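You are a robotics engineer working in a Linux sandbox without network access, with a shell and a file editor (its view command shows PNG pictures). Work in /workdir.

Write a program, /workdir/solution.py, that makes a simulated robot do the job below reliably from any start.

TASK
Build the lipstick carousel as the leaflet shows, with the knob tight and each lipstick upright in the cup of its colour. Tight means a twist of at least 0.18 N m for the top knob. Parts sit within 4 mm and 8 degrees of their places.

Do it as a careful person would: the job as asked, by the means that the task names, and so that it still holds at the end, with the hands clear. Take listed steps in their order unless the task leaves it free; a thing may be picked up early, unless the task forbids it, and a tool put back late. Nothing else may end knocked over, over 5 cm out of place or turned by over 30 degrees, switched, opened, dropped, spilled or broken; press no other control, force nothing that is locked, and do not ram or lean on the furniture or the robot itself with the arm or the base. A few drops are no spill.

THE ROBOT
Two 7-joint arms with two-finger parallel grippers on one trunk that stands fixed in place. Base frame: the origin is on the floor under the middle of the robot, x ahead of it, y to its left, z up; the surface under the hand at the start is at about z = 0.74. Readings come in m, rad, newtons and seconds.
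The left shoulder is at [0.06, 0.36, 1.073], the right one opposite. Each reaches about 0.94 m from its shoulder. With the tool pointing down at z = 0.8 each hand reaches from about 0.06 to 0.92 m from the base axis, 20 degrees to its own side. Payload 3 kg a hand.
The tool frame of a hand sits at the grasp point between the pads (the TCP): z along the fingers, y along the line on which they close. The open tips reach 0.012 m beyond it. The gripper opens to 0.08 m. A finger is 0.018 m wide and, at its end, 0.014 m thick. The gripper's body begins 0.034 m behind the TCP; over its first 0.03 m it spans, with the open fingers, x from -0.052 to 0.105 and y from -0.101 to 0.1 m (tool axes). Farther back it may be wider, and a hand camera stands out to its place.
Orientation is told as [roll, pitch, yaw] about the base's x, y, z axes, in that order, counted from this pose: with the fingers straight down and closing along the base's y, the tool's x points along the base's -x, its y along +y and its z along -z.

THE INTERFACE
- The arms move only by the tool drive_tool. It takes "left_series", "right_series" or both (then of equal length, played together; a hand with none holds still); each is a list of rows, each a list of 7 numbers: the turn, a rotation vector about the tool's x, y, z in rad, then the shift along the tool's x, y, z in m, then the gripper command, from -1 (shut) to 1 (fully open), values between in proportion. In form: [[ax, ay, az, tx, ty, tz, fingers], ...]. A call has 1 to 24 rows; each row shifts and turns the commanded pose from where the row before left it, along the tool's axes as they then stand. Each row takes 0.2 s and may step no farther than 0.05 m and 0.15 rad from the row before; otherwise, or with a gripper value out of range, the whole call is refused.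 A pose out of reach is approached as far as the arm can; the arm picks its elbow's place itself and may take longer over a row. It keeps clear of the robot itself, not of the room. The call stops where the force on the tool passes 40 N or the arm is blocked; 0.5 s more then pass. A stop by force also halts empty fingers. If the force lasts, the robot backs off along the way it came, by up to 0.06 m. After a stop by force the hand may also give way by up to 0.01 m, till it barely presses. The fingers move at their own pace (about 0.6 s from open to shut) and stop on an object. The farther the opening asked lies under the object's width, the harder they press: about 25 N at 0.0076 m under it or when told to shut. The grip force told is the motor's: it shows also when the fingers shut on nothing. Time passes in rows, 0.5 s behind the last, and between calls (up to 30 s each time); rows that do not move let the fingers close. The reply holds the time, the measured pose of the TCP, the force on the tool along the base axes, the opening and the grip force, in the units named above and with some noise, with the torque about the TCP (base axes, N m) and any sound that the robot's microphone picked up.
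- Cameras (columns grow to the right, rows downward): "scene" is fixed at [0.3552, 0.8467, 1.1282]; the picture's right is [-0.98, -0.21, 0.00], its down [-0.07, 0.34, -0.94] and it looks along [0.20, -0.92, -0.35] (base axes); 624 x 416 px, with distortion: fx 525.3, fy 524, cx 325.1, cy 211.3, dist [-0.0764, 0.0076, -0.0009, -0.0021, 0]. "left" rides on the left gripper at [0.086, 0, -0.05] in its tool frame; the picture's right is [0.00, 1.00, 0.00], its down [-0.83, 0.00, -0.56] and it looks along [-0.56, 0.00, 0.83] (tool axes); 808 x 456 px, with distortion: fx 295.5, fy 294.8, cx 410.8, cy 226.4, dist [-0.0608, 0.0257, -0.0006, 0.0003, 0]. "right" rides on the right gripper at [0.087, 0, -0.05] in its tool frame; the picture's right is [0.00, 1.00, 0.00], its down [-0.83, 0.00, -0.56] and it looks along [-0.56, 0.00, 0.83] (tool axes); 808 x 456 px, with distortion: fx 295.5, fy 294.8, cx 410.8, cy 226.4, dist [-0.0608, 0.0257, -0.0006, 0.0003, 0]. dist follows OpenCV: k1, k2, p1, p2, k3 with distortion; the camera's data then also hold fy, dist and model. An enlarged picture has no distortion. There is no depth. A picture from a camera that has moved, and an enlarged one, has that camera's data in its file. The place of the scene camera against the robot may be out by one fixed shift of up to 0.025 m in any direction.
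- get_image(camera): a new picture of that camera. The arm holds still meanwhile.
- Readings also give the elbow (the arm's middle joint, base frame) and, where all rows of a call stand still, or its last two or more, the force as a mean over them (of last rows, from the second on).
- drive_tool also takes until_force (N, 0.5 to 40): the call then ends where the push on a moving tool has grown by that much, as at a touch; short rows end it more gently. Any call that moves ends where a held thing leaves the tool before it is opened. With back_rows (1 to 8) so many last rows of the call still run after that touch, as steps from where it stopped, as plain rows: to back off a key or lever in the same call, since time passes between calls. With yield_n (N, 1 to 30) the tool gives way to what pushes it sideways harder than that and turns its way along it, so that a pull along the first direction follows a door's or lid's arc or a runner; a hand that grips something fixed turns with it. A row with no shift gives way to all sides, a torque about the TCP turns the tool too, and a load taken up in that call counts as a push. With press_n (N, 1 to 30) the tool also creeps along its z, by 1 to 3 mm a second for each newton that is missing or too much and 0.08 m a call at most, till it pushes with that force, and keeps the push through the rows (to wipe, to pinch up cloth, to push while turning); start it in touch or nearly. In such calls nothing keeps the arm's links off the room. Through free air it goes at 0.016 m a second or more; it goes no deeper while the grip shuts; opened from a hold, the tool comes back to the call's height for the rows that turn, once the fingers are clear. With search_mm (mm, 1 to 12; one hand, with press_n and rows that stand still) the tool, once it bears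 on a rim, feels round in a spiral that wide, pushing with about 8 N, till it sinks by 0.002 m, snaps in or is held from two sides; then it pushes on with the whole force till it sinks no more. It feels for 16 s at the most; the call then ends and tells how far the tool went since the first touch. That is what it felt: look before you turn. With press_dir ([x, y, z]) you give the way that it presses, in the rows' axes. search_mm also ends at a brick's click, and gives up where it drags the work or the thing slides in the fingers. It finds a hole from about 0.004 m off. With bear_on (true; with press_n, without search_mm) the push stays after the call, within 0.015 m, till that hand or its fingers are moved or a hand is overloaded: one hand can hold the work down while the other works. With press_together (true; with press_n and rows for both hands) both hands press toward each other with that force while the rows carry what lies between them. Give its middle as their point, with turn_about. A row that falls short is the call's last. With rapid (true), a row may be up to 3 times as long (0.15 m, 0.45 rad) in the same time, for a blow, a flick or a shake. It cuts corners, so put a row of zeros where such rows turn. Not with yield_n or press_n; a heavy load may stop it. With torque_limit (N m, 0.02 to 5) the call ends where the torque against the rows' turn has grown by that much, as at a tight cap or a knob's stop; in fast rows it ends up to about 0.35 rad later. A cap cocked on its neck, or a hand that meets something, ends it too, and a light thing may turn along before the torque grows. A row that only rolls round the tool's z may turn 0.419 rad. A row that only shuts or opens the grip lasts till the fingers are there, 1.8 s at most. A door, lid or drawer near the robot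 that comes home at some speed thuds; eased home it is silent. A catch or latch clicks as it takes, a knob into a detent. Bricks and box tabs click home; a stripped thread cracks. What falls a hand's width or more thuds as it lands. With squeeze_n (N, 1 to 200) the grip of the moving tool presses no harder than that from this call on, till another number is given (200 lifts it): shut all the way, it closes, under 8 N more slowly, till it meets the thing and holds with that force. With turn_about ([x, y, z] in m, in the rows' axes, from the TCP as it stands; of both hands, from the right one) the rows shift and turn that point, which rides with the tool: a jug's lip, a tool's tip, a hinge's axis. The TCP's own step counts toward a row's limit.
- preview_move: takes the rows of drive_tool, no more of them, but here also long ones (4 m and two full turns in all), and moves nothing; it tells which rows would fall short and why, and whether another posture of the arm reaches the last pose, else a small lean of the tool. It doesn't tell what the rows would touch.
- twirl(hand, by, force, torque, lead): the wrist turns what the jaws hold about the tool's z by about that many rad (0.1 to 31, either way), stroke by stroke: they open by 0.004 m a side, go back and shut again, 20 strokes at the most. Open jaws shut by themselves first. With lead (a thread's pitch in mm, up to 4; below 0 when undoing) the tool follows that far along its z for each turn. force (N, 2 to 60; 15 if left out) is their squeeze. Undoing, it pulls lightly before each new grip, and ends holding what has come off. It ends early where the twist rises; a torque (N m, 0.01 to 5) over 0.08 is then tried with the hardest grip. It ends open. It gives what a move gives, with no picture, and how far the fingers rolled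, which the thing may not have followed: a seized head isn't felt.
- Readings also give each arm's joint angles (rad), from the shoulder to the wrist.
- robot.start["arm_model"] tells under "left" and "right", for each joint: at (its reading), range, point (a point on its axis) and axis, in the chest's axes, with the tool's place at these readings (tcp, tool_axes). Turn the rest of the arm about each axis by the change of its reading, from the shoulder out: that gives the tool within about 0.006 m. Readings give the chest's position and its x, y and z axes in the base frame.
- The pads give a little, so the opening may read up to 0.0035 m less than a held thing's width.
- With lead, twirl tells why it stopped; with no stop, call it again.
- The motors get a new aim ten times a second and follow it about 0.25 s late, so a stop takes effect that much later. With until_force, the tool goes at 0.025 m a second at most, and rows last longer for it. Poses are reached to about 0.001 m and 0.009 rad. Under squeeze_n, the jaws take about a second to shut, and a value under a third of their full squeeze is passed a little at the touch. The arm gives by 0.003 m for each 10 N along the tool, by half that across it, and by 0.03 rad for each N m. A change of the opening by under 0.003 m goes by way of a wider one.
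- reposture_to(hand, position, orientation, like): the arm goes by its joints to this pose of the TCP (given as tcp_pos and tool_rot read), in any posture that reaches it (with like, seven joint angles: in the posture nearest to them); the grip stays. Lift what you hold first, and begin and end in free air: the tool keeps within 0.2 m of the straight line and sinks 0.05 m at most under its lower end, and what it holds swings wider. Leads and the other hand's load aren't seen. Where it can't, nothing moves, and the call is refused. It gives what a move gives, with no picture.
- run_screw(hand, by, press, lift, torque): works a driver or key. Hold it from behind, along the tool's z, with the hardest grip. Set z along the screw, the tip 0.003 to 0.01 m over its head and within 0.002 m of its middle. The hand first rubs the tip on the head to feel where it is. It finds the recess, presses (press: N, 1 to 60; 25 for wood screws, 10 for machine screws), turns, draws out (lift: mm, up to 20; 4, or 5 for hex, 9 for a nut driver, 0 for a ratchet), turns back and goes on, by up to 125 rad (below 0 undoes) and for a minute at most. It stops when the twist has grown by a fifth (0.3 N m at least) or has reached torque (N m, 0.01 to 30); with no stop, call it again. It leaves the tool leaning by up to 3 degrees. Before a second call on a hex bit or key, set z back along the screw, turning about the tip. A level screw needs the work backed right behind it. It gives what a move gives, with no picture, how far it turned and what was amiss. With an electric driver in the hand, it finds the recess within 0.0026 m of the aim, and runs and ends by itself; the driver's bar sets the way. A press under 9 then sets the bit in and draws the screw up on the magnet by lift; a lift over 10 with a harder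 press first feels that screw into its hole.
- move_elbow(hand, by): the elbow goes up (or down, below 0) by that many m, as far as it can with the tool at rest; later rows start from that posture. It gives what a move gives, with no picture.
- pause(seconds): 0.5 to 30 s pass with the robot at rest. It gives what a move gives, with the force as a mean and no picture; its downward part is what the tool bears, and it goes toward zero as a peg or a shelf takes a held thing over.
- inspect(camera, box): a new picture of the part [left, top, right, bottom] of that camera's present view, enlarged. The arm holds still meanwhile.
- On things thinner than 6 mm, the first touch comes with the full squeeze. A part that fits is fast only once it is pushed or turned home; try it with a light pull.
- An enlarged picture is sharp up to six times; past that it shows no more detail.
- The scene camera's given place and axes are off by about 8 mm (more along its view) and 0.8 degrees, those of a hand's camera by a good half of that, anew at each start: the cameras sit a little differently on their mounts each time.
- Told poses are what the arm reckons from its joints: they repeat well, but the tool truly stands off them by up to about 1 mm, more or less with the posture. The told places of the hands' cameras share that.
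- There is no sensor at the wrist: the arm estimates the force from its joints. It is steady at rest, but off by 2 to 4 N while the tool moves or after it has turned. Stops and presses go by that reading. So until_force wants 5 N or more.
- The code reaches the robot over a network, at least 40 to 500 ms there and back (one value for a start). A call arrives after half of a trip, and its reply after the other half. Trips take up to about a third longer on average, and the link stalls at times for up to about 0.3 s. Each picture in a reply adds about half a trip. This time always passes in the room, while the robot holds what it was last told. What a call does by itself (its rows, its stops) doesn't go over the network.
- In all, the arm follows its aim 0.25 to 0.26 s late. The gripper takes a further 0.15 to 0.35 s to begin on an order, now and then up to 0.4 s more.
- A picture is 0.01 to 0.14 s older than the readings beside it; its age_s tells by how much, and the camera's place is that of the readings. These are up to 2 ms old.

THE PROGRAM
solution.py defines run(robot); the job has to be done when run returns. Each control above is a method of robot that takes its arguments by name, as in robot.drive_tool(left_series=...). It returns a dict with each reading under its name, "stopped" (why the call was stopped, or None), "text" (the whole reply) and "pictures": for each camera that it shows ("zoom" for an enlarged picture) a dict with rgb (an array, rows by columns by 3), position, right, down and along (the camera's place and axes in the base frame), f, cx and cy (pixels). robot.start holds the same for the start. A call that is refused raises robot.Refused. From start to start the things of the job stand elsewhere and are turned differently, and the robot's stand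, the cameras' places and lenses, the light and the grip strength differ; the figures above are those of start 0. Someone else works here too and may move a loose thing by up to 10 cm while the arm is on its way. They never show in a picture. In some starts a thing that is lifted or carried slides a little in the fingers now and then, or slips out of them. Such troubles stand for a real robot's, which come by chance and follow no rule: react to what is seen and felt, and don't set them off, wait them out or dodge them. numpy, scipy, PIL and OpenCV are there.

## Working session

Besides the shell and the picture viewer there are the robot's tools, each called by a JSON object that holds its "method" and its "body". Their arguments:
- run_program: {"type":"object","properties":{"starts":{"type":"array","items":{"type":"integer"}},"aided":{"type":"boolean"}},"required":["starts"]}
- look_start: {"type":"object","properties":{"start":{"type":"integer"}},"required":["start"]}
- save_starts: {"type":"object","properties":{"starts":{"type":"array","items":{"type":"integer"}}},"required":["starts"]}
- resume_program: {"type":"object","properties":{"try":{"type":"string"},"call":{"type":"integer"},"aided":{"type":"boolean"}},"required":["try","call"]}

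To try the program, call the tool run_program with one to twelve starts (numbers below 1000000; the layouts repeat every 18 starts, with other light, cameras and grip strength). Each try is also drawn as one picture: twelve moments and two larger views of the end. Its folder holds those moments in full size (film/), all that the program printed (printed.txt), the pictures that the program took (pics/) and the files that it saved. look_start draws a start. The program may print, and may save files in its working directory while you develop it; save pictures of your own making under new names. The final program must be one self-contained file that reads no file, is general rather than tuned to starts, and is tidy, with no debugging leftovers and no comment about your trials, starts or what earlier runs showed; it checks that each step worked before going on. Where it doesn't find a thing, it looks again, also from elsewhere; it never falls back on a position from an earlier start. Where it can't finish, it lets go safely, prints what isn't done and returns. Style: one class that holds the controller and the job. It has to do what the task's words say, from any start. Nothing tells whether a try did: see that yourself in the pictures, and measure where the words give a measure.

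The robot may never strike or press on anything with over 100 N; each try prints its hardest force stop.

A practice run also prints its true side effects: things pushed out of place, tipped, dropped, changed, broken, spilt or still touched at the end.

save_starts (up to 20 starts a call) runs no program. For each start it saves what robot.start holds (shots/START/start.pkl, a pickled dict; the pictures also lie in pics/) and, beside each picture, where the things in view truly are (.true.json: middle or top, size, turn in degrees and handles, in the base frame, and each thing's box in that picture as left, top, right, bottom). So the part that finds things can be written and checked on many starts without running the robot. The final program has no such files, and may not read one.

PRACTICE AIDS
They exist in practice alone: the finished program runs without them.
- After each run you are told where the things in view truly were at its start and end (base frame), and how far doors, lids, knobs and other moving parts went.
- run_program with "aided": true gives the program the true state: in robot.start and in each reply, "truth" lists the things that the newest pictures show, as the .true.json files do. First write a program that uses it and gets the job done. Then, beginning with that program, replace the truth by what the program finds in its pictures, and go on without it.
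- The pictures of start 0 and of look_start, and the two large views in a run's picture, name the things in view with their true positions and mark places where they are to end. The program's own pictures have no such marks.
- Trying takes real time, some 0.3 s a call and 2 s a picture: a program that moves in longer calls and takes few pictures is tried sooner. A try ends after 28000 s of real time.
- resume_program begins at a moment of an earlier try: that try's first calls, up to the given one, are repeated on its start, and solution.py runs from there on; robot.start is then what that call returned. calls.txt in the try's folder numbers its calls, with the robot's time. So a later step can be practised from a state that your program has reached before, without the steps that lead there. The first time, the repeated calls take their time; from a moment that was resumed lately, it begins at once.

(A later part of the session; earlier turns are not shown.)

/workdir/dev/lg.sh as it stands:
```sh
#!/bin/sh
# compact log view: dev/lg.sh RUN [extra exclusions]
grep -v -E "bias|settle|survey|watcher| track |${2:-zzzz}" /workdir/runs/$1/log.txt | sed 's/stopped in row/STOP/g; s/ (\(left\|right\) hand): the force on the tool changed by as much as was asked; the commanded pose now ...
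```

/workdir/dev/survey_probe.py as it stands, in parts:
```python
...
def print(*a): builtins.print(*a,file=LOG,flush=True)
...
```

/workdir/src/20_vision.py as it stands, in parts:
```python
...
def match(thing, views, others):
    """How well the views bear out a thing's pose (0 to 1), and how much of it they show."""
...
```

```bash
cd /workdir; for r in 0 15 46; do echo == $r; grep "TEXT preview" runs/023_start$r/log.txt | cut -d' ' -f8- | sed 's/[0-9.]\+/N/g' | sort | uniq -c | sort -rn | head -6 | cut -c1-420; done; dev/lg.sh 023_start17 preview | head -50
```

```text
== 0
  13261 None left hand would fall short: row N, N, N, N, N (row N: the arm would meet the other arm; short by N m and N rad; no clear posture reaches the last pose from here)
   5885 None left hand would fall short: row N, N, N, N, N, N (row N: the arm would meet the other arm; short by N m and N rad; no clear posture reaches the last pose from here)
   3704 None left hand would fall short: row N, N, N, N (row N: the arm would meet the other arm; short by N m and N rad; no clear posture reaches the last pose from here)
    132 None left hand would fall short: row N, N, N, N, N, N (row N: the arm would meet the other arm; short by N m and N rad; no clear posture reaches the last pose from here; it does with the tool turned by [N, -N, N] rad about the base axes)
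     11 None right hand would fall short: row N, N, N, N (row N: the arm would meet the other arm; short by N m and N rad; no clear posture reaches the last pose from here; it does with the tool turned by [N, -N, N] rad about the base axes)
     11 None right hand would fall short: row N, N, N, N (row N: the arm would meet the other arm; short by N m and N rad; no clear posture reaches the last pose from here)
== 15
   7245 None left hand would fall short: row N, N, N, N (row N: the arm would meet the other arm; short by N m and N rad; no clear posture reaches the last pose from here)
   3489 None left hand would fall short: row N, N, N (row N: the arm would meet the other arm; short by N m and N rad; no clear posture reaches the last pose from here)
   2348 None left hand would fall short: row N, N, N (row N: the arm would meet the other arm; short by N m and N rad; no clear posture reaches the last pose from here; it does with the tool turned by [-N, N, N] rad about the base axes)
   1488 None left hand would fall short: row N, N, N (row N: the arm would meet the other arm; short by N m and N rad; no clear posture reaches the last pose from here; it does with the tool turned by [-N, -N, N] rad about the base axes)
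   1392 None right hand would fall short: row N, N, N, N (row N: the arm would meet the other arm; short by N m and N rad; no clear posture reaches the last pose from here)
   1302 None left hand would fall short: row N, N, N, N (row N: the arm would meet the other arm; short by N m and N rad; no clear posture reaches the last pose from here; it does with the tool turned by [-N, N, N] rad about the base axes)
== 46
   8832 None right hand would fall short: row N, N, N, N (row N: the arm would meet the other arm; short by N m and N rad; no clear posture reaches the last pose from here)
   6826 None right hand would fall short: row N, N, N, N, N (row N: the arm would meet the other arm; short by N m and N rad; no clear posture reaches the last pose from here)
   1951 None right hand would fall short: row N, N, N, N, N (row N: the arm would meet the other arm; short by N m and N rad; no clear posture reaches the last pose from here; it does with the tool turned by [N, -N, N] rad about the base axes)
   1925 None right hand would fall short: row N, N, N, N (row N: the arm would meet the other arm; short by N m and N rad; no clear posture reaches the last pose from here; it does with the tool turned by [N, -N, N] rad about the base axes)
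   1846 None right hand would fall short: row N, N, N, N (row N: the arm would meet the other arm; short by N m and N rad; no clear posture reaches the last pose from here; it does with the tool turned by [-N, -N, N] rad about the base axes)
   1587 None right hand would fall short: row N, N, N, N, N (row N: the arm would meet the other arm; short by N m and N rad; no clear posture reaches the last pose from here; it does with the tool turned by [-N, -N, N] rad about the base axes)
26 arms (([-3.5 8.3 -9.8] [-0.6 0.6 -0.1] [0.9098 0.3702 0.9751]) ([-0. 2.5 2.7] [ 2.6 8.5 -5.7] [-0.8 -0.5 -0.4]))
28 corner red lipstick 2.355
30 corner sleeve 3.541
32 corner bearing 2.325
34 corner purple lipstick 1.59
36 corner bearing 3
38 == bearing 42.1 left 4.1 0.0536 (0.5822 -0.8717) [ 0. 0. -10.] 
41 pick bearing [0.6971 0.1900 0.7398] 0.00/0.50/0.00 err [-0.9 -0. 0.3] tilt 0
41 SETBACK the bearing is not where it was ((0.054 [0.6982 0.1904 0.8508]) (0.0802 [0.6628 -0.3582 1.0289])) 86.9
48 carousel moved [-0.1 -0.1 -0.2]
48 seat [ 0.2 -0. -4.8] [ 0.1 -0.1 -0. ]
48 seat bearing [0.6624 0.0217 0.7522] 0.23/0.93/0.40 0.28/0.89/0.40 0.27/0.92/0.40 err [ -35.6 -168.3 12.7] tilt 0
54 found bearing [0.6969 0.1897 0.7403] 0.61/0.86/0.71 0.74/0.88/0.72 0.69/0.86/0.71 err [-1.1 -0.3 0.8] tilt 0
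56 corner red lipstick 2.355
58 corner sleeve 3.541
60 corner bearing 2.274
62 corner purple lipstick 1.59
64 corner bearing 3.459
66 == bearing 108.1 left 4.1 0.0536 (0.582 -0.8721) [ 0. 0. -10.] 
68 pick bearing [0.6969 0.1897 0.7403] 0.00/0.50/0.00 err [-1.1 -0.3 0.8] tilt 0
68 SETBACK the bearing is not where it was ((0.054 [0.6966 0.1922 0.8495]) (0.0802 [0.6628 -0.3584 1.0289])) 119
75 carousel moved [ 0.2 -0.1 -0.3]
75 seat [ 0.4 -0. -5.1] [ 0.1 -0. -0. ]
75 seat bearing [0.6627 0.0215 0.7517] 0.25/0.93/0.40 0.26/0.91/0.40 0.30/0.91/0.40 err [ -35.3 -168.5 12.2] tilt 0
81 found bearing [0.6965 0.1896 0.7409] 0.59/0.84/0.71 0.72/0.89/0.72 0.70/0.84/0.71 err [-1.5 -0.4 1.4] tilt 0
83 corner red lipstick 2.355
85 corner sleeve 3.541
87 corner bearing 2.26
89 corner purple lipstick 1.59
91 corner bearing 3
93 == bearing 140.2 left 4 0.0536 (0.5815 -0.8724) [ 0. 0. -10.] 
95 pick bearing [0.6965 0.1896 0.7409] 0.00/0.50/0.00 err [-1.5 -0.4 1.4] tilt 0
95 SETBACK the bearing is not where it was ((0.054 [0.6965 0.1913 0.8509]) (0.0802 [0.6627 -0.3583 1.0289])) 150.7
102 carousel moved [ 0. -0.1 -0.1]
102 seat [ 0.4 -0.1 -5. ] [ 0.1 -0.1 -0. ]
102 seat bearing [0.6626 0.0214 0.7519] 0.27/0.93/0.40 0.30/0.89/0.40 0.27/0.92/0.40 err [ -35.4 -168.6 12.4] tilt 0
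108 found bearing [0.6968 0.1900 0.7407] 0.64/0.88/0.71 0.69/0.89/0.72 0.72/0.81/0.71 err [-1.2 -0. 1.2] tilt 0
110 corner red lipstick 2.355
112 corner sleeve 3.541
114 corner bearing 2.268
116 corner purple lipstick 1.59
118 corner bearing 3
120 == bearing 172 left 4.1 0.0536 (0.5818 -0.8718) [ 0. 0. -10.] 
122 pick bearing [0.6968 0.1900 0.7407] 0.00/0.50/0.00 err [-1.2 -0. 1.2] tilt 0
122 SETBACK the bearing is not where it was ((0.054 [0.6961 0.1908 0.8496]) (0.0802 [0.6628 -0.3583 1.0290])) 182.4
```

```bash
cd /workdir; cat runs/023_*/log.txt runs/01[89]*/log.txt | grep "TEXT preview" | grep -v "other arm" | cut -d' ' -f8- | sed 's/-\?[0-9.]\+/N/g; s/N, //g' | sort | uniq -c | sort -rn | head -8 | cut -c1-300; grep -c "TEXT preview" runs/01[89]*/log.txt | grep -v ":0"; grep "TEXT preview" runs/023_*/log.txt | grep -v "other arm" | cut -d: -f1 | uniq -c; grep -n "preview" -B8 -A6 dev/src_v3/40_job.py | head -40; dev/lg.sh 023_start46 "preview|corner" | sed -n '18,120p' | cut -c1-170
```

```text
     10 None right hand would fall short: row N (row N: the arm would meet the robot's body; short by N m and N rad; no clear posture reaches the last pose from here; it does with the tool turned by [N] rad about the base axes)
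     10 None right hand would fall short: row N (row N: joint N at its end (N is at the shoulder); short by N m and N rad; another posture of the arm reaches the last pose)
      6 None right hand would fall short: row N (row N: the arm would meet the robot's body; short by N m and N rad; another posture of the arm reaches the last pose)
      2 None right hand would fall short: row N (row N: the arm can't take that pose from this posture; short by N m and N rad; another posture of the arm reaches the last pose)
     26 runs/023_start15/log.txt
      2 runs/023_start42/log.txt
55 held [-0.2 -0. 40.3] 0.0304 23.1 (-2.1 -1.6 0.8)
59 in hand [0. 0.1 0.1] [ 1.5 -1.2 2.2]
59 load large turntable [0.6486 -0.0187 0.9214] 45.2 0.68/0.79/0.65 0.73/0.85/0.53 err [-0.4 -0.7 0.4] tilt 0 yaw 0.2
59 error [ 1.2 -0.6 -0.7] [ 0.3 -0.6 4.3]
64 lower [-0.5 -0.4 1. ] None (0.1 -0.7 -1.4)
68 seat [0.2 0.7 0.2] [-0.6 0.2 -1. ]
68 seat large turntable [0.6473 -0.0187 0.7660] 44.9 0.79/0.97/0.76 0.77/0.91/0.80 err [ 0.3 -1.7 -0. ] tilt 0 yaw -0.1
131 == divider 162.4 right 4.6 0.012 (0.3687 -1.091) [20. 0. 89.8] 
134 pick divider [0.4916 -0.3812 0.7454] 89.8 0.89/0.50/0.90 err [-1.4 -1.2 0.4] tilt 0 yaw -0.2
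136 pick divider [0.4915 -0.3813 0.7451] 89.8 0.90/0.50/0.90 0.75/0.50/0.85 err [-1.5 -1.3 0.1] tilt 0 yaw -0.2
138 lower [ 0.4 -0.7 0.4] None (0.3 -0.5 2.2)
139 held [-6.3 0.3 43.1] 0.0035 23 (0.5 -0.9 1.8)
143 in hand [-0.4 0.5 -0.1] [-6.6 2.3 -3.6]
143 load divider [0.6804 -0.0514 0.8304] 135.2 0.54/0.50/0.41 0.68/0.64/0.64 err [-1.7 -1.3 0.4] tilt 0 yaw 0.2
143 error [0.4 2. 0. ] [ 6.7 -6.2 5.7]
146 lower [-0.4 0.3 0.5] None (0.6 0.2 2)
148 T 227.6 right hand out of reach, approached as far as the arm can: row 11 (row 11: the arm is stretched; short by 0.009 m and 0.122 rad)
148 swing None (0.4 -1.3 0.7)
151 seat [-0.6 0.8 0.2] [2. 5. 1.]
151 seat divider [0.6950 -0.0226 0.7709] 177.4 0.81/0.50/0.67 0.79/0.36/0.54 err [-1.1 -1.6 0.9] tilt 0 yaw 0.4
153 == divider 229.9 right 2.5 0.012 (0.4302 -0.8707) [ 0. 0. 90.2] 
155 pick divider [0.5679 -0.3816 0.7453] 89.7 0.88/0.50/0.88 err [-1.1 -1.6 0.3] tilt 0 yaw -0.3
157 pick divider [0.5677 -0.3817 0.7453] 89.6 0.87/0.50/0.89 0.73/0.50/0.87 err [-1.3 -1.7 0.3] tilt 0 yaw -0.4
159 lower [0.4509 -0.0590 0.9165] None (-0.3 2.7 -0.8)
160 held [-20.2 0.6 36.1] 0.0037 23 (-0.7 1.8 -1.4)
164 in hand [ 5. 0.7 -2.2] [ 1.1 2.1 -1.4]
164 load divider [0.6447 -0.0710 0.8343] 87.7 0.62/0.50/0.39 0.00/0.50/0.00 err [-1.4 -5. 13.3] tilt 4 yaw 0.7
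164 error [-4.9 0.9 3.6] [-6.1 -0.1 24.1]
167 in hand [ 2.3 0.5 -1.1] [ 3.6 -1.1 6.7]
167 load divider [0.6443 -0.0687 0.8315] 85.8 0.62/0.50/0.41 0.00/0.50/0.00 err [-1.8 -7.8 14.5] tilt 4 yaw -0.2
167 error [-2.8 0.1 0.8] [-4.7 5. -8.2]
172 T 270.1 STOP 13 force
172 lower [ 0.4 -0.1 15.5] STOP 13 force (-0.6 -1.7 2.2)
175 in hand [-3.4 0.3 -0.8] [-5. 14.7 3.8]
175 load divider [0.6448 -0.0611 0.8313] 86.4 0.59/0.50/0.33 0.00/0.50/0.00 err [-1. -3.9 15.3] tilt 4 yaw -0.6
175 error [-0.5 0.5 0.8] [ 7.3 -13.7 -0.3]
177 T 279.4 STOP 13 force
177 lower [-0.6 -0.7 15.7] STOP 13 force (0 -0.7 1.5)
180 in hand [ 3.2 0.1 -1.9] [-2.5 4.3 13.9]
180 load divider [0.6451 -0.0626 0.8326] 85.6 0.68/0.50/0.33 0.00/0.50/0.00 err [-0.7 -7.5 16.6] tilt 2 yaw -1.4
180 error [-2.3 1.2 1.9] [ 7.8 -2. -11. ]
185 T 293.6 STOP 12 force
185 lower [ 0.1 0.2 16.5] STOP 12 force (-0.7 0.8 2.3)
188 in hand [ 0.6 -0.1 -1.4] [-1.9 12.2 1.7]
188 load divider [0.6439 -0.0600 0.8324] 86.2 0.63/0.50/0.33 0.00/0.50/0.00 err [-1. -7.7 18.4] tilt 2 yaw -0.8
188 error [-4.3 0.1 2. ] [ 6.8 -14.2 -3.3]
191 T 304.4 STOP 12 force
191 lower [ 0.7 -0.1 17.1] STOP 12 force (0.9 0.4 1.4)
194 in hand [-0.9 -0.4 -1.4] [ 4.8 22.5 -1.6]
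194 load divider [0.6441 -0.0531 0.8321] 86.5 0.63/0.50/0.33 0.16/0.50/0.02 err [-1. -6.7 19.1] tilt 1 yaw -1.5
194 error [-3.7 -0.2 1.7] [ -2.8 -19.6 4.7]
199 T 318.7 STOP 12 force
199 lower [ 0.6 -0.4 17.3] STOP 12 force (-0.2 0.3 1.6)
202 in hand [-1.1 -0.2 -2. ] [-3.3 19.4 -0.1]
202 load divider [0.6432 -0.0478 0.8326] 86.3 0.54/0.50/0.32 0.06/0.50/0.04 err [-0.8 -6.3 20.6] tilt 1 yaw -0.7
202 error [-3.2 -0.4 2.4] [ -0.4 -21. 4.3]
205 T 329.5 STOP 12 force
205 lower [ 1.3 0.6 20. ] STOP 12 force (0 -2.4 2.4)
206 SETBACK the divider does not go into its place ((0.0798 [0.6484 0.3606 1.0306]) (0.0032 [0.6411 -0.0587 0.8541])) 331.8
211 T 343.4 STOP 1 force
211 lower [-4. 1.2 16.5] STOP 1 force (3.3 0.7 1.1)
219 carousel moved [ 1.1 5.7 -0.8]
219 seat [-0.2 -0.2 0.4] [ 4.4 -4.1 -10.3]
219 seat divider [0.6447 -0.0383 0.7705] 84.8 -0.07/0.50/0.33 -0.10/0.07/0.42 0.12/0.07/0.54 err [-50.2 -44.4 0.5] tilt 0 yaw 88.8
226 found divider [0.5636 -0.3764 0.7448] 90.0 0.73/0.77/0.81 0.62/0.77/0.72 0.57/0.87/0.81 err [-1.4 -1.4 -0.2] tilt 0 yaw -0.0
228 == divider 378.5 right 4.5 0.012 (0.4254 -0.8575) [ 0. 0. 90.] 
231 pick divider [0.5631 -0.3765 0.7448] 89.8 0.89/0.50/0.92 err [-1.9 -1.5 -0.2] tilt 0 yaw -0.2
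233 pick divider [0.5632 -0.3766 0.7448] 89.8 0.89/0.50/0.91 0.66/0.50/0.86 err [-1.8 -1.6 -0.2] tilt 0 yaw -0.2
235 lower [ 0.4 -0.1 -0.3] None (-0.7 0.3 0.4)
236 held [-20.1 0.4 35.3] 0.0037 23.2 (-0.5 0.2 0.1)
241 in hand [ 0.5 0.2 -0.5] [-0.3 15. 5.8]
241 load divider [0.6020 0.0128 0.8308] -4.9 0.69/0.50/0.38 0.66/0.84/0.54 err [-0.7 -1.3 0.8] tilt 0 yaw 0.1
241 error [ 1.4 -0.6 0. ] [ 4.1 -15.4 -10.7]
243 lower [-0. -0.6 -0.2] None (-0.8 0.1 0.1)
245 swing None (0.1 -1 -6.1)
248 seat [ 0.1 0.4 -0.1] [-2. 1.2 -0.4]
248 seat divider [0.6417 -0.0390 0.7705] 82.7 0.79/0.50/0.60 0.63/0.50/0.17 err [-1.3 -1. 0.5] tilt 0 yaw -0.3
250 == divider 424.3 right 1.5 0.018 (0.4672 -0.8547) [ 0. 0. 89.7] 
252 pick divider [0.6044 -0.3811 0.7453] 89.9 0.32/0.50/1.00 err [ 3.4 -1.1 0.3] tilt 6 yaw 0.9
252 SETBACK the divider is not where it was ((0.0798 [0.6489 0.3892 1.0288]) (0.0177 [0.6066 -0.4007 0.8884])) 429.9
259 carousel moved [ 0.6 0.2 -0.5]
259 seat [-0.3 0.5 0.6] [-3.6 -0.8 -2.7]
259 seat divider [0.6550 0.0548 0.7703] -97.1 0.66/0.50/0.57 0.62/0.29/0.54 0.63/0.37/0.42 err [ 0.1 -0.2 0.3] tilt 0 yaw -0.1
289 == divider 442.5 right 5.9 0.018 (0.4299 1.924) [ 40. 0. -90.1] 
293 pick divider [0.5259 -0.3813 0.7456] 89.5 0.81/0.50/0.77 err [-1.1 -2.3 0.6] tilt 0 yaw 0.5
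295 pick divider [0.5259 -0.3816 0.7455] 89.5 0.82/0.50/0.77 0.88/0.50/0.77 err [-1.1 -2.6 0.5] tilt 0 yaw 0.5
297 lower [ 0.2 -0.4 -0.4] None (0.3 0.2 -0.1)
298 held [-9.1 -0.3 42.2] 0.0037 22.7 (-0.6 0.6 -1)
302 in hand [-1.3 -0.1 0.1] [ 12.4 -30.8 -4. ]
302 load divider [0.6438 -0.0392 0.8274] 83.8 lean 2 0.67/0.50/0.45 0.69/0.50/0.08 err [-1. -2.5 -0.6] tilt 0 yaw 0.8
302 error [-0.2 -1.5 -3.1] [-17.3 32.7 9.7]
305 T 493.9 STOP 5 force
305 lower [ 0.7 0.2 40.8] STOP 5 force (-0.5 -0.7 1.9)
308 in hand [-0.5 0. 0.8] [ 2.2 -32.6 -0.4]
308 load divider [0.6416 -0.0399 0.8289] 83.2 lean 2 0.68/0.50/0.47 0.75/0.50/0.14 err [-1.3 -1.2 -1.1] tilt 2 yaw 1.2
308 error [ 0.4 0.6 -0.6] [-4.6 30.3 2.8]
312 T 504.4 STOP 5 force
312 lower [ 1.1 -0.2 40.5] STOP 5 force (0.6 1 2)
315 in hand [-0.9 0.1 -0.9] [1.8 9. 1.8]
315 load divider [0.6415 -0.0401 0.8301] 82.9 0.73/0.50/0.48 0.74/0.50/0.16 err [-0.4 -3.2 -1. ] tilt 3 yaw 0.9
315 error [1.3 0.9 0.8] [-0.1 -6.6 -2.9]
317 T 511.7 STOP 5 force
317 lower [ 0.3 0.1 40.5] STOP 5 force (0.1 -1.1 0.8)
```

```bash
cd /workdir; for r in 0 2 4 5 11 15 42 44 46 48; do echo == $r; dev/lg.sh 023_start$r "preview|corner" | grep -B1 -E "SETBACK" | grep -v "^--" | grep -v SETBACK | cut -c1-130 | head -3; dev/lg.sh 023_start$r "preview|corner" | grep -E "elbow|reach|ASIDE|thud|sound" | cut -c1-200 | head -12; done; grep "TEXT preview" runs/023_start15/log.txt | grep -v "other arm" | cut -c1-190 | awk 'NR%3==1';  dev/lg.sh 023_start15 "preview" | grep "=="
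```

```text
== 0
34 == washer 52.9 left 4.6 0.0436 (0.6991 -1.59) [ 0. 0. 20.] (ASIDE [0.4950 0.3950 0.7400] 0)
79 T 195.4 heard: thud
198 elbow (0.2901 -0.2351 1.268) (0.709 0.726 -0.721 1.984 0.731 0.714 1.103)
199 TEXT move_elbow 356.3 right hand out of reach, approached as far as the arm can: row 1
199 elbow (0.295 -0.299 1.292) (0.379 0.595 -0.375 2.016 0.37 0.599 1.325)
== 2
36 pick bearing [0.3634 0.1015 0.7411] 0.76/0.69/0.69 0.00/0.50/0.00 err [-0.6 -0.5 1.6] tilt 0
58 pick bearing [0.3627 0.1004 0.7397] 0.79/0.55/0.69 0.00/0.50/0.00 err [-1.3 -1.6 0.2] tilt 0
80 pick bearing [0.3625 0.1005 0.7397] 0.80/0.57/0.69 0.00/0.50/0.00 err [-1.5 -1.5 0.2] tilt 0
30 == bearing 45.7 left 4.3 0.0536 (0.3294 0.8658) [ 0. 0. -135.] (ASIDE [0.5450 0.5750 0.7400] 0)
53 == bearing 116.2 left 4.3 0.0536 (0.3294 0.8642) [ 0. 0. -135.] (ASIDE [0.5450 0.5750 0.7400] 0)
75 == bearing 165 left 4.3 0.0536 (0.3291 0.8646) [ 0. 0. -135.] (ASIDE [0.5450 0.5750 0.7400] 0)
97 == bearing 213.6 left 4.3 0.0536 (0.3295 0.865) [ 0. 0. -135.] (ASIDE [0.5450 0.5750 0.7400] 0)
97 elbow (-0.0831 0.3461 1.366) (0.291 -0.618 0.728 2.791 0.513 0.902 0.866)
98 TEXT move_elbow 231.9 left hand out of reach, approached as far as the arm can: row 1
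98 elbow (-0 0.408 1.39) (0.834 -0.487 0.15 2.813 0.096 0.808 1.18)
== 4
11611 pick sleeve [0.4359 0.2928 0.7406] 0.70/0.90/0.86 0.22/0.50/0.03 err [-0.1 -1.2 0.6] tilt 0
48 T 108.8 heard: thud
11628 elbow (-0.078 0.2921 1.361) (-0.131 -0.674 0.642 2.855 0.485 0.916 0.833)
11629 TEXT move_elbow 1507 left hand out of reach, approached as far as the arm can: row 1
11629 elbow (-0.0591 0.338 1.376) (0.087 -0.602 0.405 2.869 0.295 0.86 0.977)
== 5
248 pick bearing [0.6354 0.1767 0.7403] 0.71/0.87/0.70 0.42/0.50/0.02 err [ 1.4 -0.3 0.8] tilt 0
1905 pick washer [0.5308 0.1917 0.7413] 0.78/0.79/0.82 0.00/0.50/0.00
1924 pick washer [0.5307 0.1915 0.7409] 0.78/0.75/0.81 0.00/0.50/0.00
54 T 122.4 heard: thud
136 T 215.9 right hand out of reach, approached as far as the arm can: row 5 (row 5: the arm is stretched; short by 0.007 m and 0.087 rad)
== 11
28 == washer 45.2 left 4.3 0.0436 (0.6563 -0.9084) [ 6. 0. -15.] (ASIDE [0.5450 0.5350 0.7400] 0)
77 T 157.8 heard: thud
167 elbow (0.321 0.4229 1.258) (-0.494 0.806 0.974 1.81 -0.674 0.988 -1.599)
168 TEXT move_elbow 258.1 left hand out of reach, approached as far as the arm can: row 1
168 elbow (0.2912 0.3359 1.303) (-0.044 0.553 0.426 1.843 -0.159 0.848 -1.909)
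== 15
52 T 122.4 heard: thud
11116 == small turntable 1851 right 0 0.038 (0.268 -0.2329) [ 0. 0. 36.1] (ASIDE [0.4150 -0.2950 0.7400] 0)
11134 elbow (-0.1509 -0.182 1.248) (-0.485 -1.176 0.799 3.033 0.78 1.25 -0.559)
11135 TEXT move_elbow 4081 right hand out of reach, approached as far as the arm can: row 1
11135 elbow (-0.1509 -0.182 1.248) (-0.485 -1.176 0.799 3.033 0.78 1.25 -0.559)
11139 elbow (-0.0487 -0.2239 1.349) (-0.63 -0.761 0.593 2.92 0.497 0.955 -1.541)
11140 TEXT move_elbow 4089 right hand out of reach, approached as far as the arm can: row 1
11140 elbow (-0.068 -0.3401 1.373) (-0.138 -0.663 0.031 2.943 0.03 0.864 -1.192)
== 42
9152 pick bearing [0.3647 0.1187 0.7408] 0.86/0.84/0.69 0.60/0.20/0.68 err [-1.3 0.7 1.3] tilt 0
249 T 122.3 heard: thud
2543 elbow (0.312 -0.3779 1.28) (-0.305 0.691 0.796 1.824 -0.485 0.894 -1.548)
2544 TEXT move_elbow 444.8 right hand out of reach, approached as far as the arm can: row 1
2544 elbow (0.2861 -0.3133 1.304) (0.082 0.539 0.351 1.843 -0.101 0.822 -1.782)
9153 elbow (0.2759 -0.267 1.3) (0.14 0.616 0.864 2.117 -0.719 0.731 -1.751)
9154 TEXT move_elbow 993.4 right hand out of reach, approached as far as the arm can: row 1
9154 elbow (0.2241 -0.229 1.323) (0.478 0.464 0.513 2.147 -0.386 0.62 -1.965)
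9170 elbow (-0.086 0.3499 1.365) (0.3 -0.635 0.695 2.813 0.501 0.908 0.883)
9171 TEXT move_elbow 1023 left hand out of reach, approached as far as the arm can: row 1
9171 elbow (-0.0471 0.3818 1.381) (0.532 -0.555 0.447 2.827 0.305 0.846 1.031)
== 44
305 pick sleeve [0.4814 -0.1570 0.7404] 0.76/0.91/0.86 0.00/0.50/0.00 err [-0.6 -2. 0.4] tilt 0
324 pick sleeve [0.4813 -0.1572 0.7403] 0.81/0.90/0.86 0.00/0.50/0.00 err [-0.7 -2.2 0.3] tilt 0
343 pick sleeve [0.4812 -0.1571 0.7404] 0.78/0.91/0.86 0.00/0.50/0.00 err [-0.8 -2.1 0.4] tilt 0
53 T 132.1 heard: thud
229 T 285.4 right hand out of reach, approached as far as the arm can: row 12 (row 12: the arm is stretched; short by 0.004 m and 0.052 rad)
== 46
205 lower [ 1.3 0.6 20. ] STOP 12 force (0 -2.4 2.4)
252 pick divider [0.6044 -0.3811 0.7453] 89.9 0.32/0.50/1.00 err [ 3.4 -1.1 0.3] tilt 6 yaw 0.9
342 lower [ 0.6 -0.5 39.2] STOP 5 force (-0.4 1.5 3)
43 T 115.5 heard: thud
148 T 227.6 right hand out of reach, approached as far as the arm can: row 11 (row 11: the arm is stretched; short by 0.009 m and 0.122 rad)
== 48
56 T 127.5 heard: thud
162 elbow (0.3151 0.366 1.277) (-0.253 0.698 0.78 1.799 -0.34 0.92 -1.719)
163 TEXT move_elbow 255.4 left hand out of reach, approached as far as the arm can: row 1
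163 elbow (0.286 0.3019 1.301) (0.133 0.552 0.335 1.81 0.04 0.883 -1.957)
6294     TEXT preview_move None right hand would fall short: row 11 (row 11: joint 4 at its end (1 is at the shoulder); short by 0.057 m and 0.035 rad; another posture of the arm reaches the
6587     TEXT preview_move None right hand would fall short: row 11 (row 11: joint 4 at its end (1 is at the shoulder); short by 0.057 m and 0.052 rad; another posture of the arm reaches the
7099     TEXT preview_move None right hand would fall short: row 8, 9, 10, 11 (row 8: the arm would meet the robot's body; short by 0.031 m and 0.14 rad; no clear posture reaches the last po
7697     TEXT preview_move None right hand would fall short: row 8, 9, 10, 11 (row 8: the arm would meet the robot's body; short by 0.031 m and 0.14 rad; no clear posture reaches the last po
8526     TEXT preview_move None right hand would fall short: row 11 (row 11: the arm can't take that pose from this posture; short by 0.088 m and 0.07 rad; another posture of the arm reaches
9805     TEXT preview_move None right hand would fall short: row 8, 9, 10, 11 (row 8: the arm would meet the robot's body; short by 0.031 m and 0.14 rad; no clear posture reaches the last po
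10872     TEXT preview_move None right hand would fall short: row 11 (row 11: joint 4 at its end (1 is at the shoulder); short by 0.107 m and 0.07 rad; another posture of the arm reaches the
10960     TEXT preview_move None right hand would fall short: row 9, 10, 11 (row 9: the arm would meet the robot's body; short by 0.009 m and 0.105 rad; another posture of the arm reaches th
11101     TEXT preview_move None right hand would fall short: row 10, 11 (row 10: the arm would meet the robot's body; short by 0.013 m and 0.14 rad; another posture of the arm reaches the l
34 == bearing 47.8 left 4.2 0.0536 (0.5073 -0.8948) [ 0. 0. -30.] 
57 == large turntable 124.6 left 3.5 0.044 (0.2891 0.7579) [ 0. 0. -97.4] 
93 == divider 166.4 right 3.5 0.012 (0.3269 -1.029) [12. 0. 89.8] 
117 == divider 216.8 right 2.3 0.018 (0.2845 -0.8945) [ 0. 0. 89.9] 
142 == divider 256.6 right 5.3 0.018 (0.2301 -1.231) [20. 0. 89.5] 
163 == divider 300.4 right 2.3 0.018 (0.2469 2.449) [ 6. 0. -89.8] 
4499 == sleeve 346.3 left 6 0.0376 (0.5157 0.1697) [ 20. 0. -60.] 
4519 == bearing 1817 left 3.8 0.0536 (0.2948 0.01294) [ 0. 0. -95.] 
11116 == small turntable 1851 right 0 0.038 (0.268 -0.2329) [ 0. 0. 36.1] (ASIDE [0.4150 -0.2950 0.7400] 0)
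11139 == small turntable 4084 right 0.5 0.038 (0.2846 0.4077) [ 0. 0. 32.] 
11294 == washer 4124 right 2.4 0.0436 (0.552 -0.5415) [ 0. 0. 145.] 
```

```bash
cd /workdir; for r in 4 42; do dev/lg.sh 023_start$r "preview|corner" | sed -n '/== knob/,/== red/p' | cut -c1-170 | grep -v "^[0-9]* T .*STOP" | tail -32; done
```

```text
13877 twist 0.01 1948 0.9137 
13880 stroke 1.7 [0.5092 0.0610 0.9122] 0.0246 (-1.1 0.4 13.3)
13882 twist -0.01 1960 0.9062 
13885 stroke 1.71 [0.5100 0.0608 0.9122] 0.026 (0.9 -0.1 12.2)
13887 twist 0.09 1972 0.9065 
13890 stroke 1.7 [0.5091 0.0614 0.9124] 0.0247 (-0.5 0.2 11.9)
13892 twist -0.06 1985 0.9065 
13895 stroke 1.71 [0.5099 0.0613 0.9120] 0.026 (-2.9 0.5 14.4)
13897 twist 0.05 1997 0.9061 
13900 stroke 1.71 [0.5096 0.0611 0.9124] 0.0246 (-1.5 1.2 11.2)
13902 twist -0.04 2010 0.9067 
13905 stroke 1.7 [0.5101 0.0611 0.9125] 0.0259 (-1.8 0.2 13.8)
13907 twist 0.03 2022 0.9069 
13910 stroke -0.99 [0.5104 0.0608 0.9118] 0.0246 (7.9 8.8 15.6)
13912 twist 0.02 2034 0.9065 
13915 stroke -1 [0.5104 0.0610 0.9119] 0.0246 (7 7.5 12.9)
13917 twist -0.1 2046 0.9066 
13920 stroke -1 [0.5105 0.0610 0.9121] 0.0246 (4.4 10 13.8)
13922 twist -0.08 2057 0.9063 
13925 stroke -0.99 [0.5101 0.0611 0.9128] 0.0246 (8.5 10.6 13.6)
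13927 twist -0.13 2068 0.9075 
13930 stroke -1 [0.5103 0.0608 0.9121] 0.0246 (7.5 9.7 12.5)
13932 twist 0.05 2080 0.9062 
13935 stroke -1 [0.5100 0.0611 0.9136] 0.0248 (6.5 8.9 13.1)
13937 twist -0.05 2092 0.9084 
13940 stroke -1.82 [0.5099 0.0607 0.9135] 0.0254 (9.4 10.3 5.1)
13943 twist 0.27 2100 0.9136 ((carousel (0.51 0.062 0.822) -97))
13946 stroke -1.35 [0.5107 0.0607 0.9113] 0.0246 (7 9.8 2.7)
13949 twist 0.36 2109 0.9114 ((carousel (0.51 0.062 0.822) -97))
13952 seat [-0.2 0.3 -1.3] [-0.1 -0. 0. ]
13952 seat knob [0.5103 0.0605 0.8943] 0.66/0.70/0.35 0.76/0.83/0.61
13954 == red lipstick 2112 right 0.4 0.0325 (0.2997 -0.01109) [ 0. 0. 40.] 
12633 twist -0.09 1454 0.902 
12636 stroke 1.7 [0.6003 -0.0448 0.9115] 0.0263 (-4.6 -2.3 13.3)
12638 twist -0.1 1466 0.9052 
12641 stroke 1.7 [0.6008 -0.0450 0.9111] 0.0249 (-1.9 -0.4 11.8)
12643 twist -0.11 1478 0.9043 
12646 stroke 1.71 [0.6013 -0.0452 0.9103] 0.026 (0.1 0.6 13.8)
12648 twist 0.1 1490 0.9025 
12651 stroke 1.71 [0.6006 -0.0449 0.9096] 0.0249 (-3.8 -1.4 12.4)
12653 twist -0.03 1502 0.902 
12656 stroke 1.7 [0.6012 -0.0448 0.9106] 0.026 (-2.3 -0.6 13.4)
12658 twist 0.05 1514 0.903 
12661 stroke -0.99 [0.6005 -0.0443 0.9103] 0.0249 (0.6 -0.4 14)
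12663 twist -0.01 1524 0.9033 
12666 stroke -1 [0.6003 -0.0441 0.9106] 0.0249 (-2.3 0.1 14.1)
12668 twist 0.06 1536 0.9036 
12671 stroke -1 [0.6003 -0.0439 0.9117] 0.0246 (-2.9 -0.7 15.3)
12673 twist -0.03 1547 0.9045 
12676 stroke -0.99 [0.6008 -0.0442 0.9111] 0.0246 (-1.7 0 14)
12678 twist 0.01 1558 0.9051 
12681 stroke -1 [0.6007 -0.0449 0.9110] 0.0246 (0.3 2.7 15)
12683 twist -0.01 1569 0.9047 
12686 stroke -1 [0.6008 -0.0448 0.9104] 0.0246 (-2.1 -1.4 12.8)
12688 twist -0.03 1579 0.904 
12691 stroke -0.99 [0.6007 -0.0451 0.9103] 0.0249 (-1.3 1.8 12.3)
12693 twist -0.06 1590 0.9043 
12696 stroke -1.35 [0.6007 -0.0449 0.9099] 0.0249 (1.6 1.8 -0.1)
12699 twist 0.33 1600 0.9103 ((carousel (0.602 -0.046 0.822) -12))
12702 stroke -1.35 [0.6004 -0.0448 0.9079] 0.0249 (0.7 2.6 0.1)
12705 twist 0.33 1610 0.9073 ((carousel (0.602 -0.046 0.822) -11))
12708 seat [ 0.1 0.1 -0.9] [ 0.1 -0. 0. ]
12708 seat knob [0.6008 -0.0455 0.8941] 0.77/0.67/0.35 0.70/0.86/0.61
12710 == red lipstick 1612 right 0.4 0.0325 (0.4125 0.01229) [ 0. 0. 50.] 
```

```bash
cd /workdir; cat > dev/st.py <<'EOF'
import re,glob,sys,collections,numpy as np
S=collections.defaultdict(list)
for f in sum((glob.glob(f'runs/{p}_*/log.txt') for p in sys.argv[1:]),[]):
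    for l in open(f):
        m=re.match(r'(\d+) +(pick|load|seat|track) ([a-z ]+) \[',l)
        if not m: continue
        v=np.array(re.findall(r'(-?\d\.\d\d)/(\d\.\d\d)/(\d\.\d\d)',l),float)
        if m[2]=='pick': v=v[-1:]
        if v[:,2].sum()<0.05: continue
        w=v[:,2]/v[:,2].sum(); S[m[2],m[3].split()[-1] if 'lip' in m[3] else m[3]].append((w@v[:,0],w@v[:,1],f.split('/')[1][1:].replace('_start','.')+':'+m[1]))
for k in sorted(S):
    r=S[k]; print(*k,len(r),'med %.2f/%.2f'%(np.median([x[0] for x in r]),np.median([x[1] for x in r])),'| edge',*['%.2f/%.2f@%s'%x for x in sorted(r)[:4]],'| col',*['%.2f/%.2f'%x[:2] for x in sorted(r,key=lambda x:x[1])[:3]])
EOF
python dev/st.py 018 019 023
```

```text
load bearing 49 med 0.69/0.64 | edge 0.38/0.72@18.2:206 0.41/0.63@18.2:222 0.41/0.63@18.2:228 0.41/0.58@18.2:246 | col 0.60/0.39 0.70/0.43 0.74/0.43
load divider 105 med 0.66/0.73 | edge 0.49/0.50@23.46:202 0.53/0.86@23.4:167 0.55/0.55@23.11:158 0.55/0.74@23.11:180 | col 0.62/0.50 0.62/0.50 0.59/0.50
load knob 15 med 0.60/0.81 | edge 0.47/0.79@19.44:258 0.54/0.75@19.37:233 0.54/0.79@19.43:234 0.56/0.79@19.46:274 | col 0.62/0.75 0.54/0.75 0.60/0.76
load large turntable 25 med 0.70/0.86 | edge 0.67/0.86@19.51:74 0.68/0.87@23.11:93 0.68/0.81@18.2:62 0.68/0.86@23.4:64 | col 0.70/0.77 0.68/0.81 0.70/0.82
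load lipstick 70 med 0.69/0.73 | edge 0.60/0.70@18.2:566 0.60/0.68@19.49:433 0.61/0.67@18.3:427 0.61/0.76@19.43:492 | col 0.69/0.59 0.71/0.61 0.61/0.61
load sleeve 19 med 0.68/0.81 | edge 0.63/0.67@23.15:4511 0.64/0.83@19.43:160 0.65/0.79@19.42:155 0.65/0.85@19.50:151 | col 0.63/0.67 0.66/0.74 0.66/0.74
load small turntable 22 med 0.69/0.77 | edge 0.65/0.75@19.45:199 0.66/0.76@19.46:219 0.66/0.80@19.46:213 0.66/0.77@19.46:207 | col 0.70/0.69 0.68/0.70 0.70/0.74
load washer 16 med 0.63/0.82 | edge 0.61/0.83@23.42:12580 0.61/0.73@18.2:337 0.61/0.85@19.46:237 0.62/0.86@23.46:1035 | col 0.77/0.63 0.61/0.73 0.62/0.73
pick bearing 92 med 0.77/0.74 | edge 0.46/0.60@18.2:196 0.51/0.52@18.2:264 0.53/0.64@18.3:198 0.54/0.73@18.3:34 | col 0.60/0.20 0.76/0.39 0.62/0.50
pick divider 173 med 0.84/0.50 | edge 0.32/0.50@23.46:252 0.44/0.50@23.44:283 0.51/0.50@23.44:238 0.62/0.50@23.42:2483 | col 0.89/0.50 0.69/0.50 0.91/0.50
pick knob 35 med 0.79/0.85 | edge 0.11/0.78@19.49:256 0.49/0.79@18.3:264 0.62/0.74@18.3:262 0.69/0.80@19.45:233 | col 0.76/0.62 0.75/0.71 0.62/0.74
pick large turntable 50 med 0.81/0.96 | edge 0.76/0.91@23.5:63 0.76/0.98@19.46:51 0.77/0.92@19.51:51 0.77/0.94@23.46:52 | col 0.80/0.87 0.79/0.87 0.79/0.91
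pick lipstick 122 med 0.78/0.90 | edge 0.62/0.95@19.43:502 0.64/0.86@18.3:440 0.64/0.89@18.2:556 0.66/0.90@23.42:12777 | col 0.86/0.64 0.73/0.66 0.71/0.69
pick sleeve 43 med 0.76/0.87 | edge 0.67/0.33@19.45:152 0.68/0.66@23.4:11634 0.68/0.73@19.44:172 0.68/0.78@23.48:290 | col 0.67/0.33 0.72/0.61 0.81/0.61
pick small turntable 42 med 0.79/0.86 | edge 0.70/0.77@18.3:223 0.71/0.81@19.50:181 0.71/0.91@23.15:11144 0.72/0.85@19.45:192 | col 0.74/0.74 0.75/0.76 0.70/0.77
pick washer 44 med 0.78/0.79 | edge 0.59/0.48@19.49:241 0.64/0.61@23.0:39 0.65/0.81@19.49:224 0.66/0.76@19.45:211 | col 0.69/0.45 0.77/0.47 0.59/0.48
seat bearing 46 med 0.67/0.61 | edge 0.03/0.09@23.42:9161 0.08/0.10@23.5:255 0.26/0.91@23.17:48 0.27/0.92@23.17:75 | col 0.03/0.09 0.08/0.10 0.63/0.50
seat divider 86 med 0.85/0.42 | edge -0.00/0.18@23.46:219 0.63/0.38@23.46:354 0.64/0.39@23.46:259 0.69/0.50@23.44:299 | col -0.00/0.18 0.86/0.35 0.85/0.36
seat knob 26 med 0.70/0.79 | edge 0.62/0.77@19.37:325 0.65/0.75@19.43:380 0.65/0.82@19.46:283 0.66/0.84@19.52:229 | col 0.72/0.74 0.65/0.75 0.62/0.77
seat large turntable 22 med 0.78/0.94 | edge 0.75/0.95@23.11:100 0.76/0.92@18.3:67 0.76/0.94@19.37:71 0.78/0.95@23.0:105 | col 0.78/0.91 0.76/0.92 0.81/0.92
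seat lipstick 72 med 0.71/0.89 | edge 0.59/0.92@23.42:12836 0.59/0.88@18.2:550 0.60/0.91@23.42:12830 0.61/0.92@23.42:12836 | col 0.72/0.80 0.71/0.82 0.77/0.84
seat sleeve 23 med 0.65/0.58 | edge -0.02/0.15@23.44:350 -0.02/0.12@23.44:331 -0.02/0.14@23.4:11619 -0.00/0.14@23.44:312 | col -0.02/0.12 -0.02/0.14 -0.00/0.14
seat small turntable 19 med 0.80/0.89 | edge 0.74/0.83@18.2:324 0.77/0.90@23.5:1899 0.77/0.85@23.42:12567 0.78/0.91@23.4:13811 | col 0.74/0.83 0.77/0.85 0.80/0.86
seat washer 19 med 0.74/0.74 | edge 0.15/0.14@23.5:1912 0.15/0.14@23.5:1950 0.18/0.13@23.5:1931 0.71/0.58@23.42:12589 | col 0.18/0.13 0.15/0.14 0.15/0.14
track base 483 med 0.66/0.71 | edge 0.34/0.81@23.5:1950 0.34/0.81@23.5:1950 0.36/0.78@23.5:1931 0.36/0.78@23.5:1931 | col 0.73/0.46 0.73/0.48 0.58/0.49
track large turntable 565 med 0.82/0.87 | edge 0.53/0.55@19.44:366 0.56/0.55@19.48:384 0.61/0.62@19.37:325 0.61/0.92@23.46:219 | col 0.81/0.53 0.90/0.55 0.56/0.55
track small turntable 235 med 0.77/0.83 | edge 0.06/0.41@19.48:384 0.35/0.26@19.44:366 0.64/0.66@18.2:566 0.65/0.60@18.2:587 | col 0.35/0.26 0.06/0.41 0.67/0.56
```

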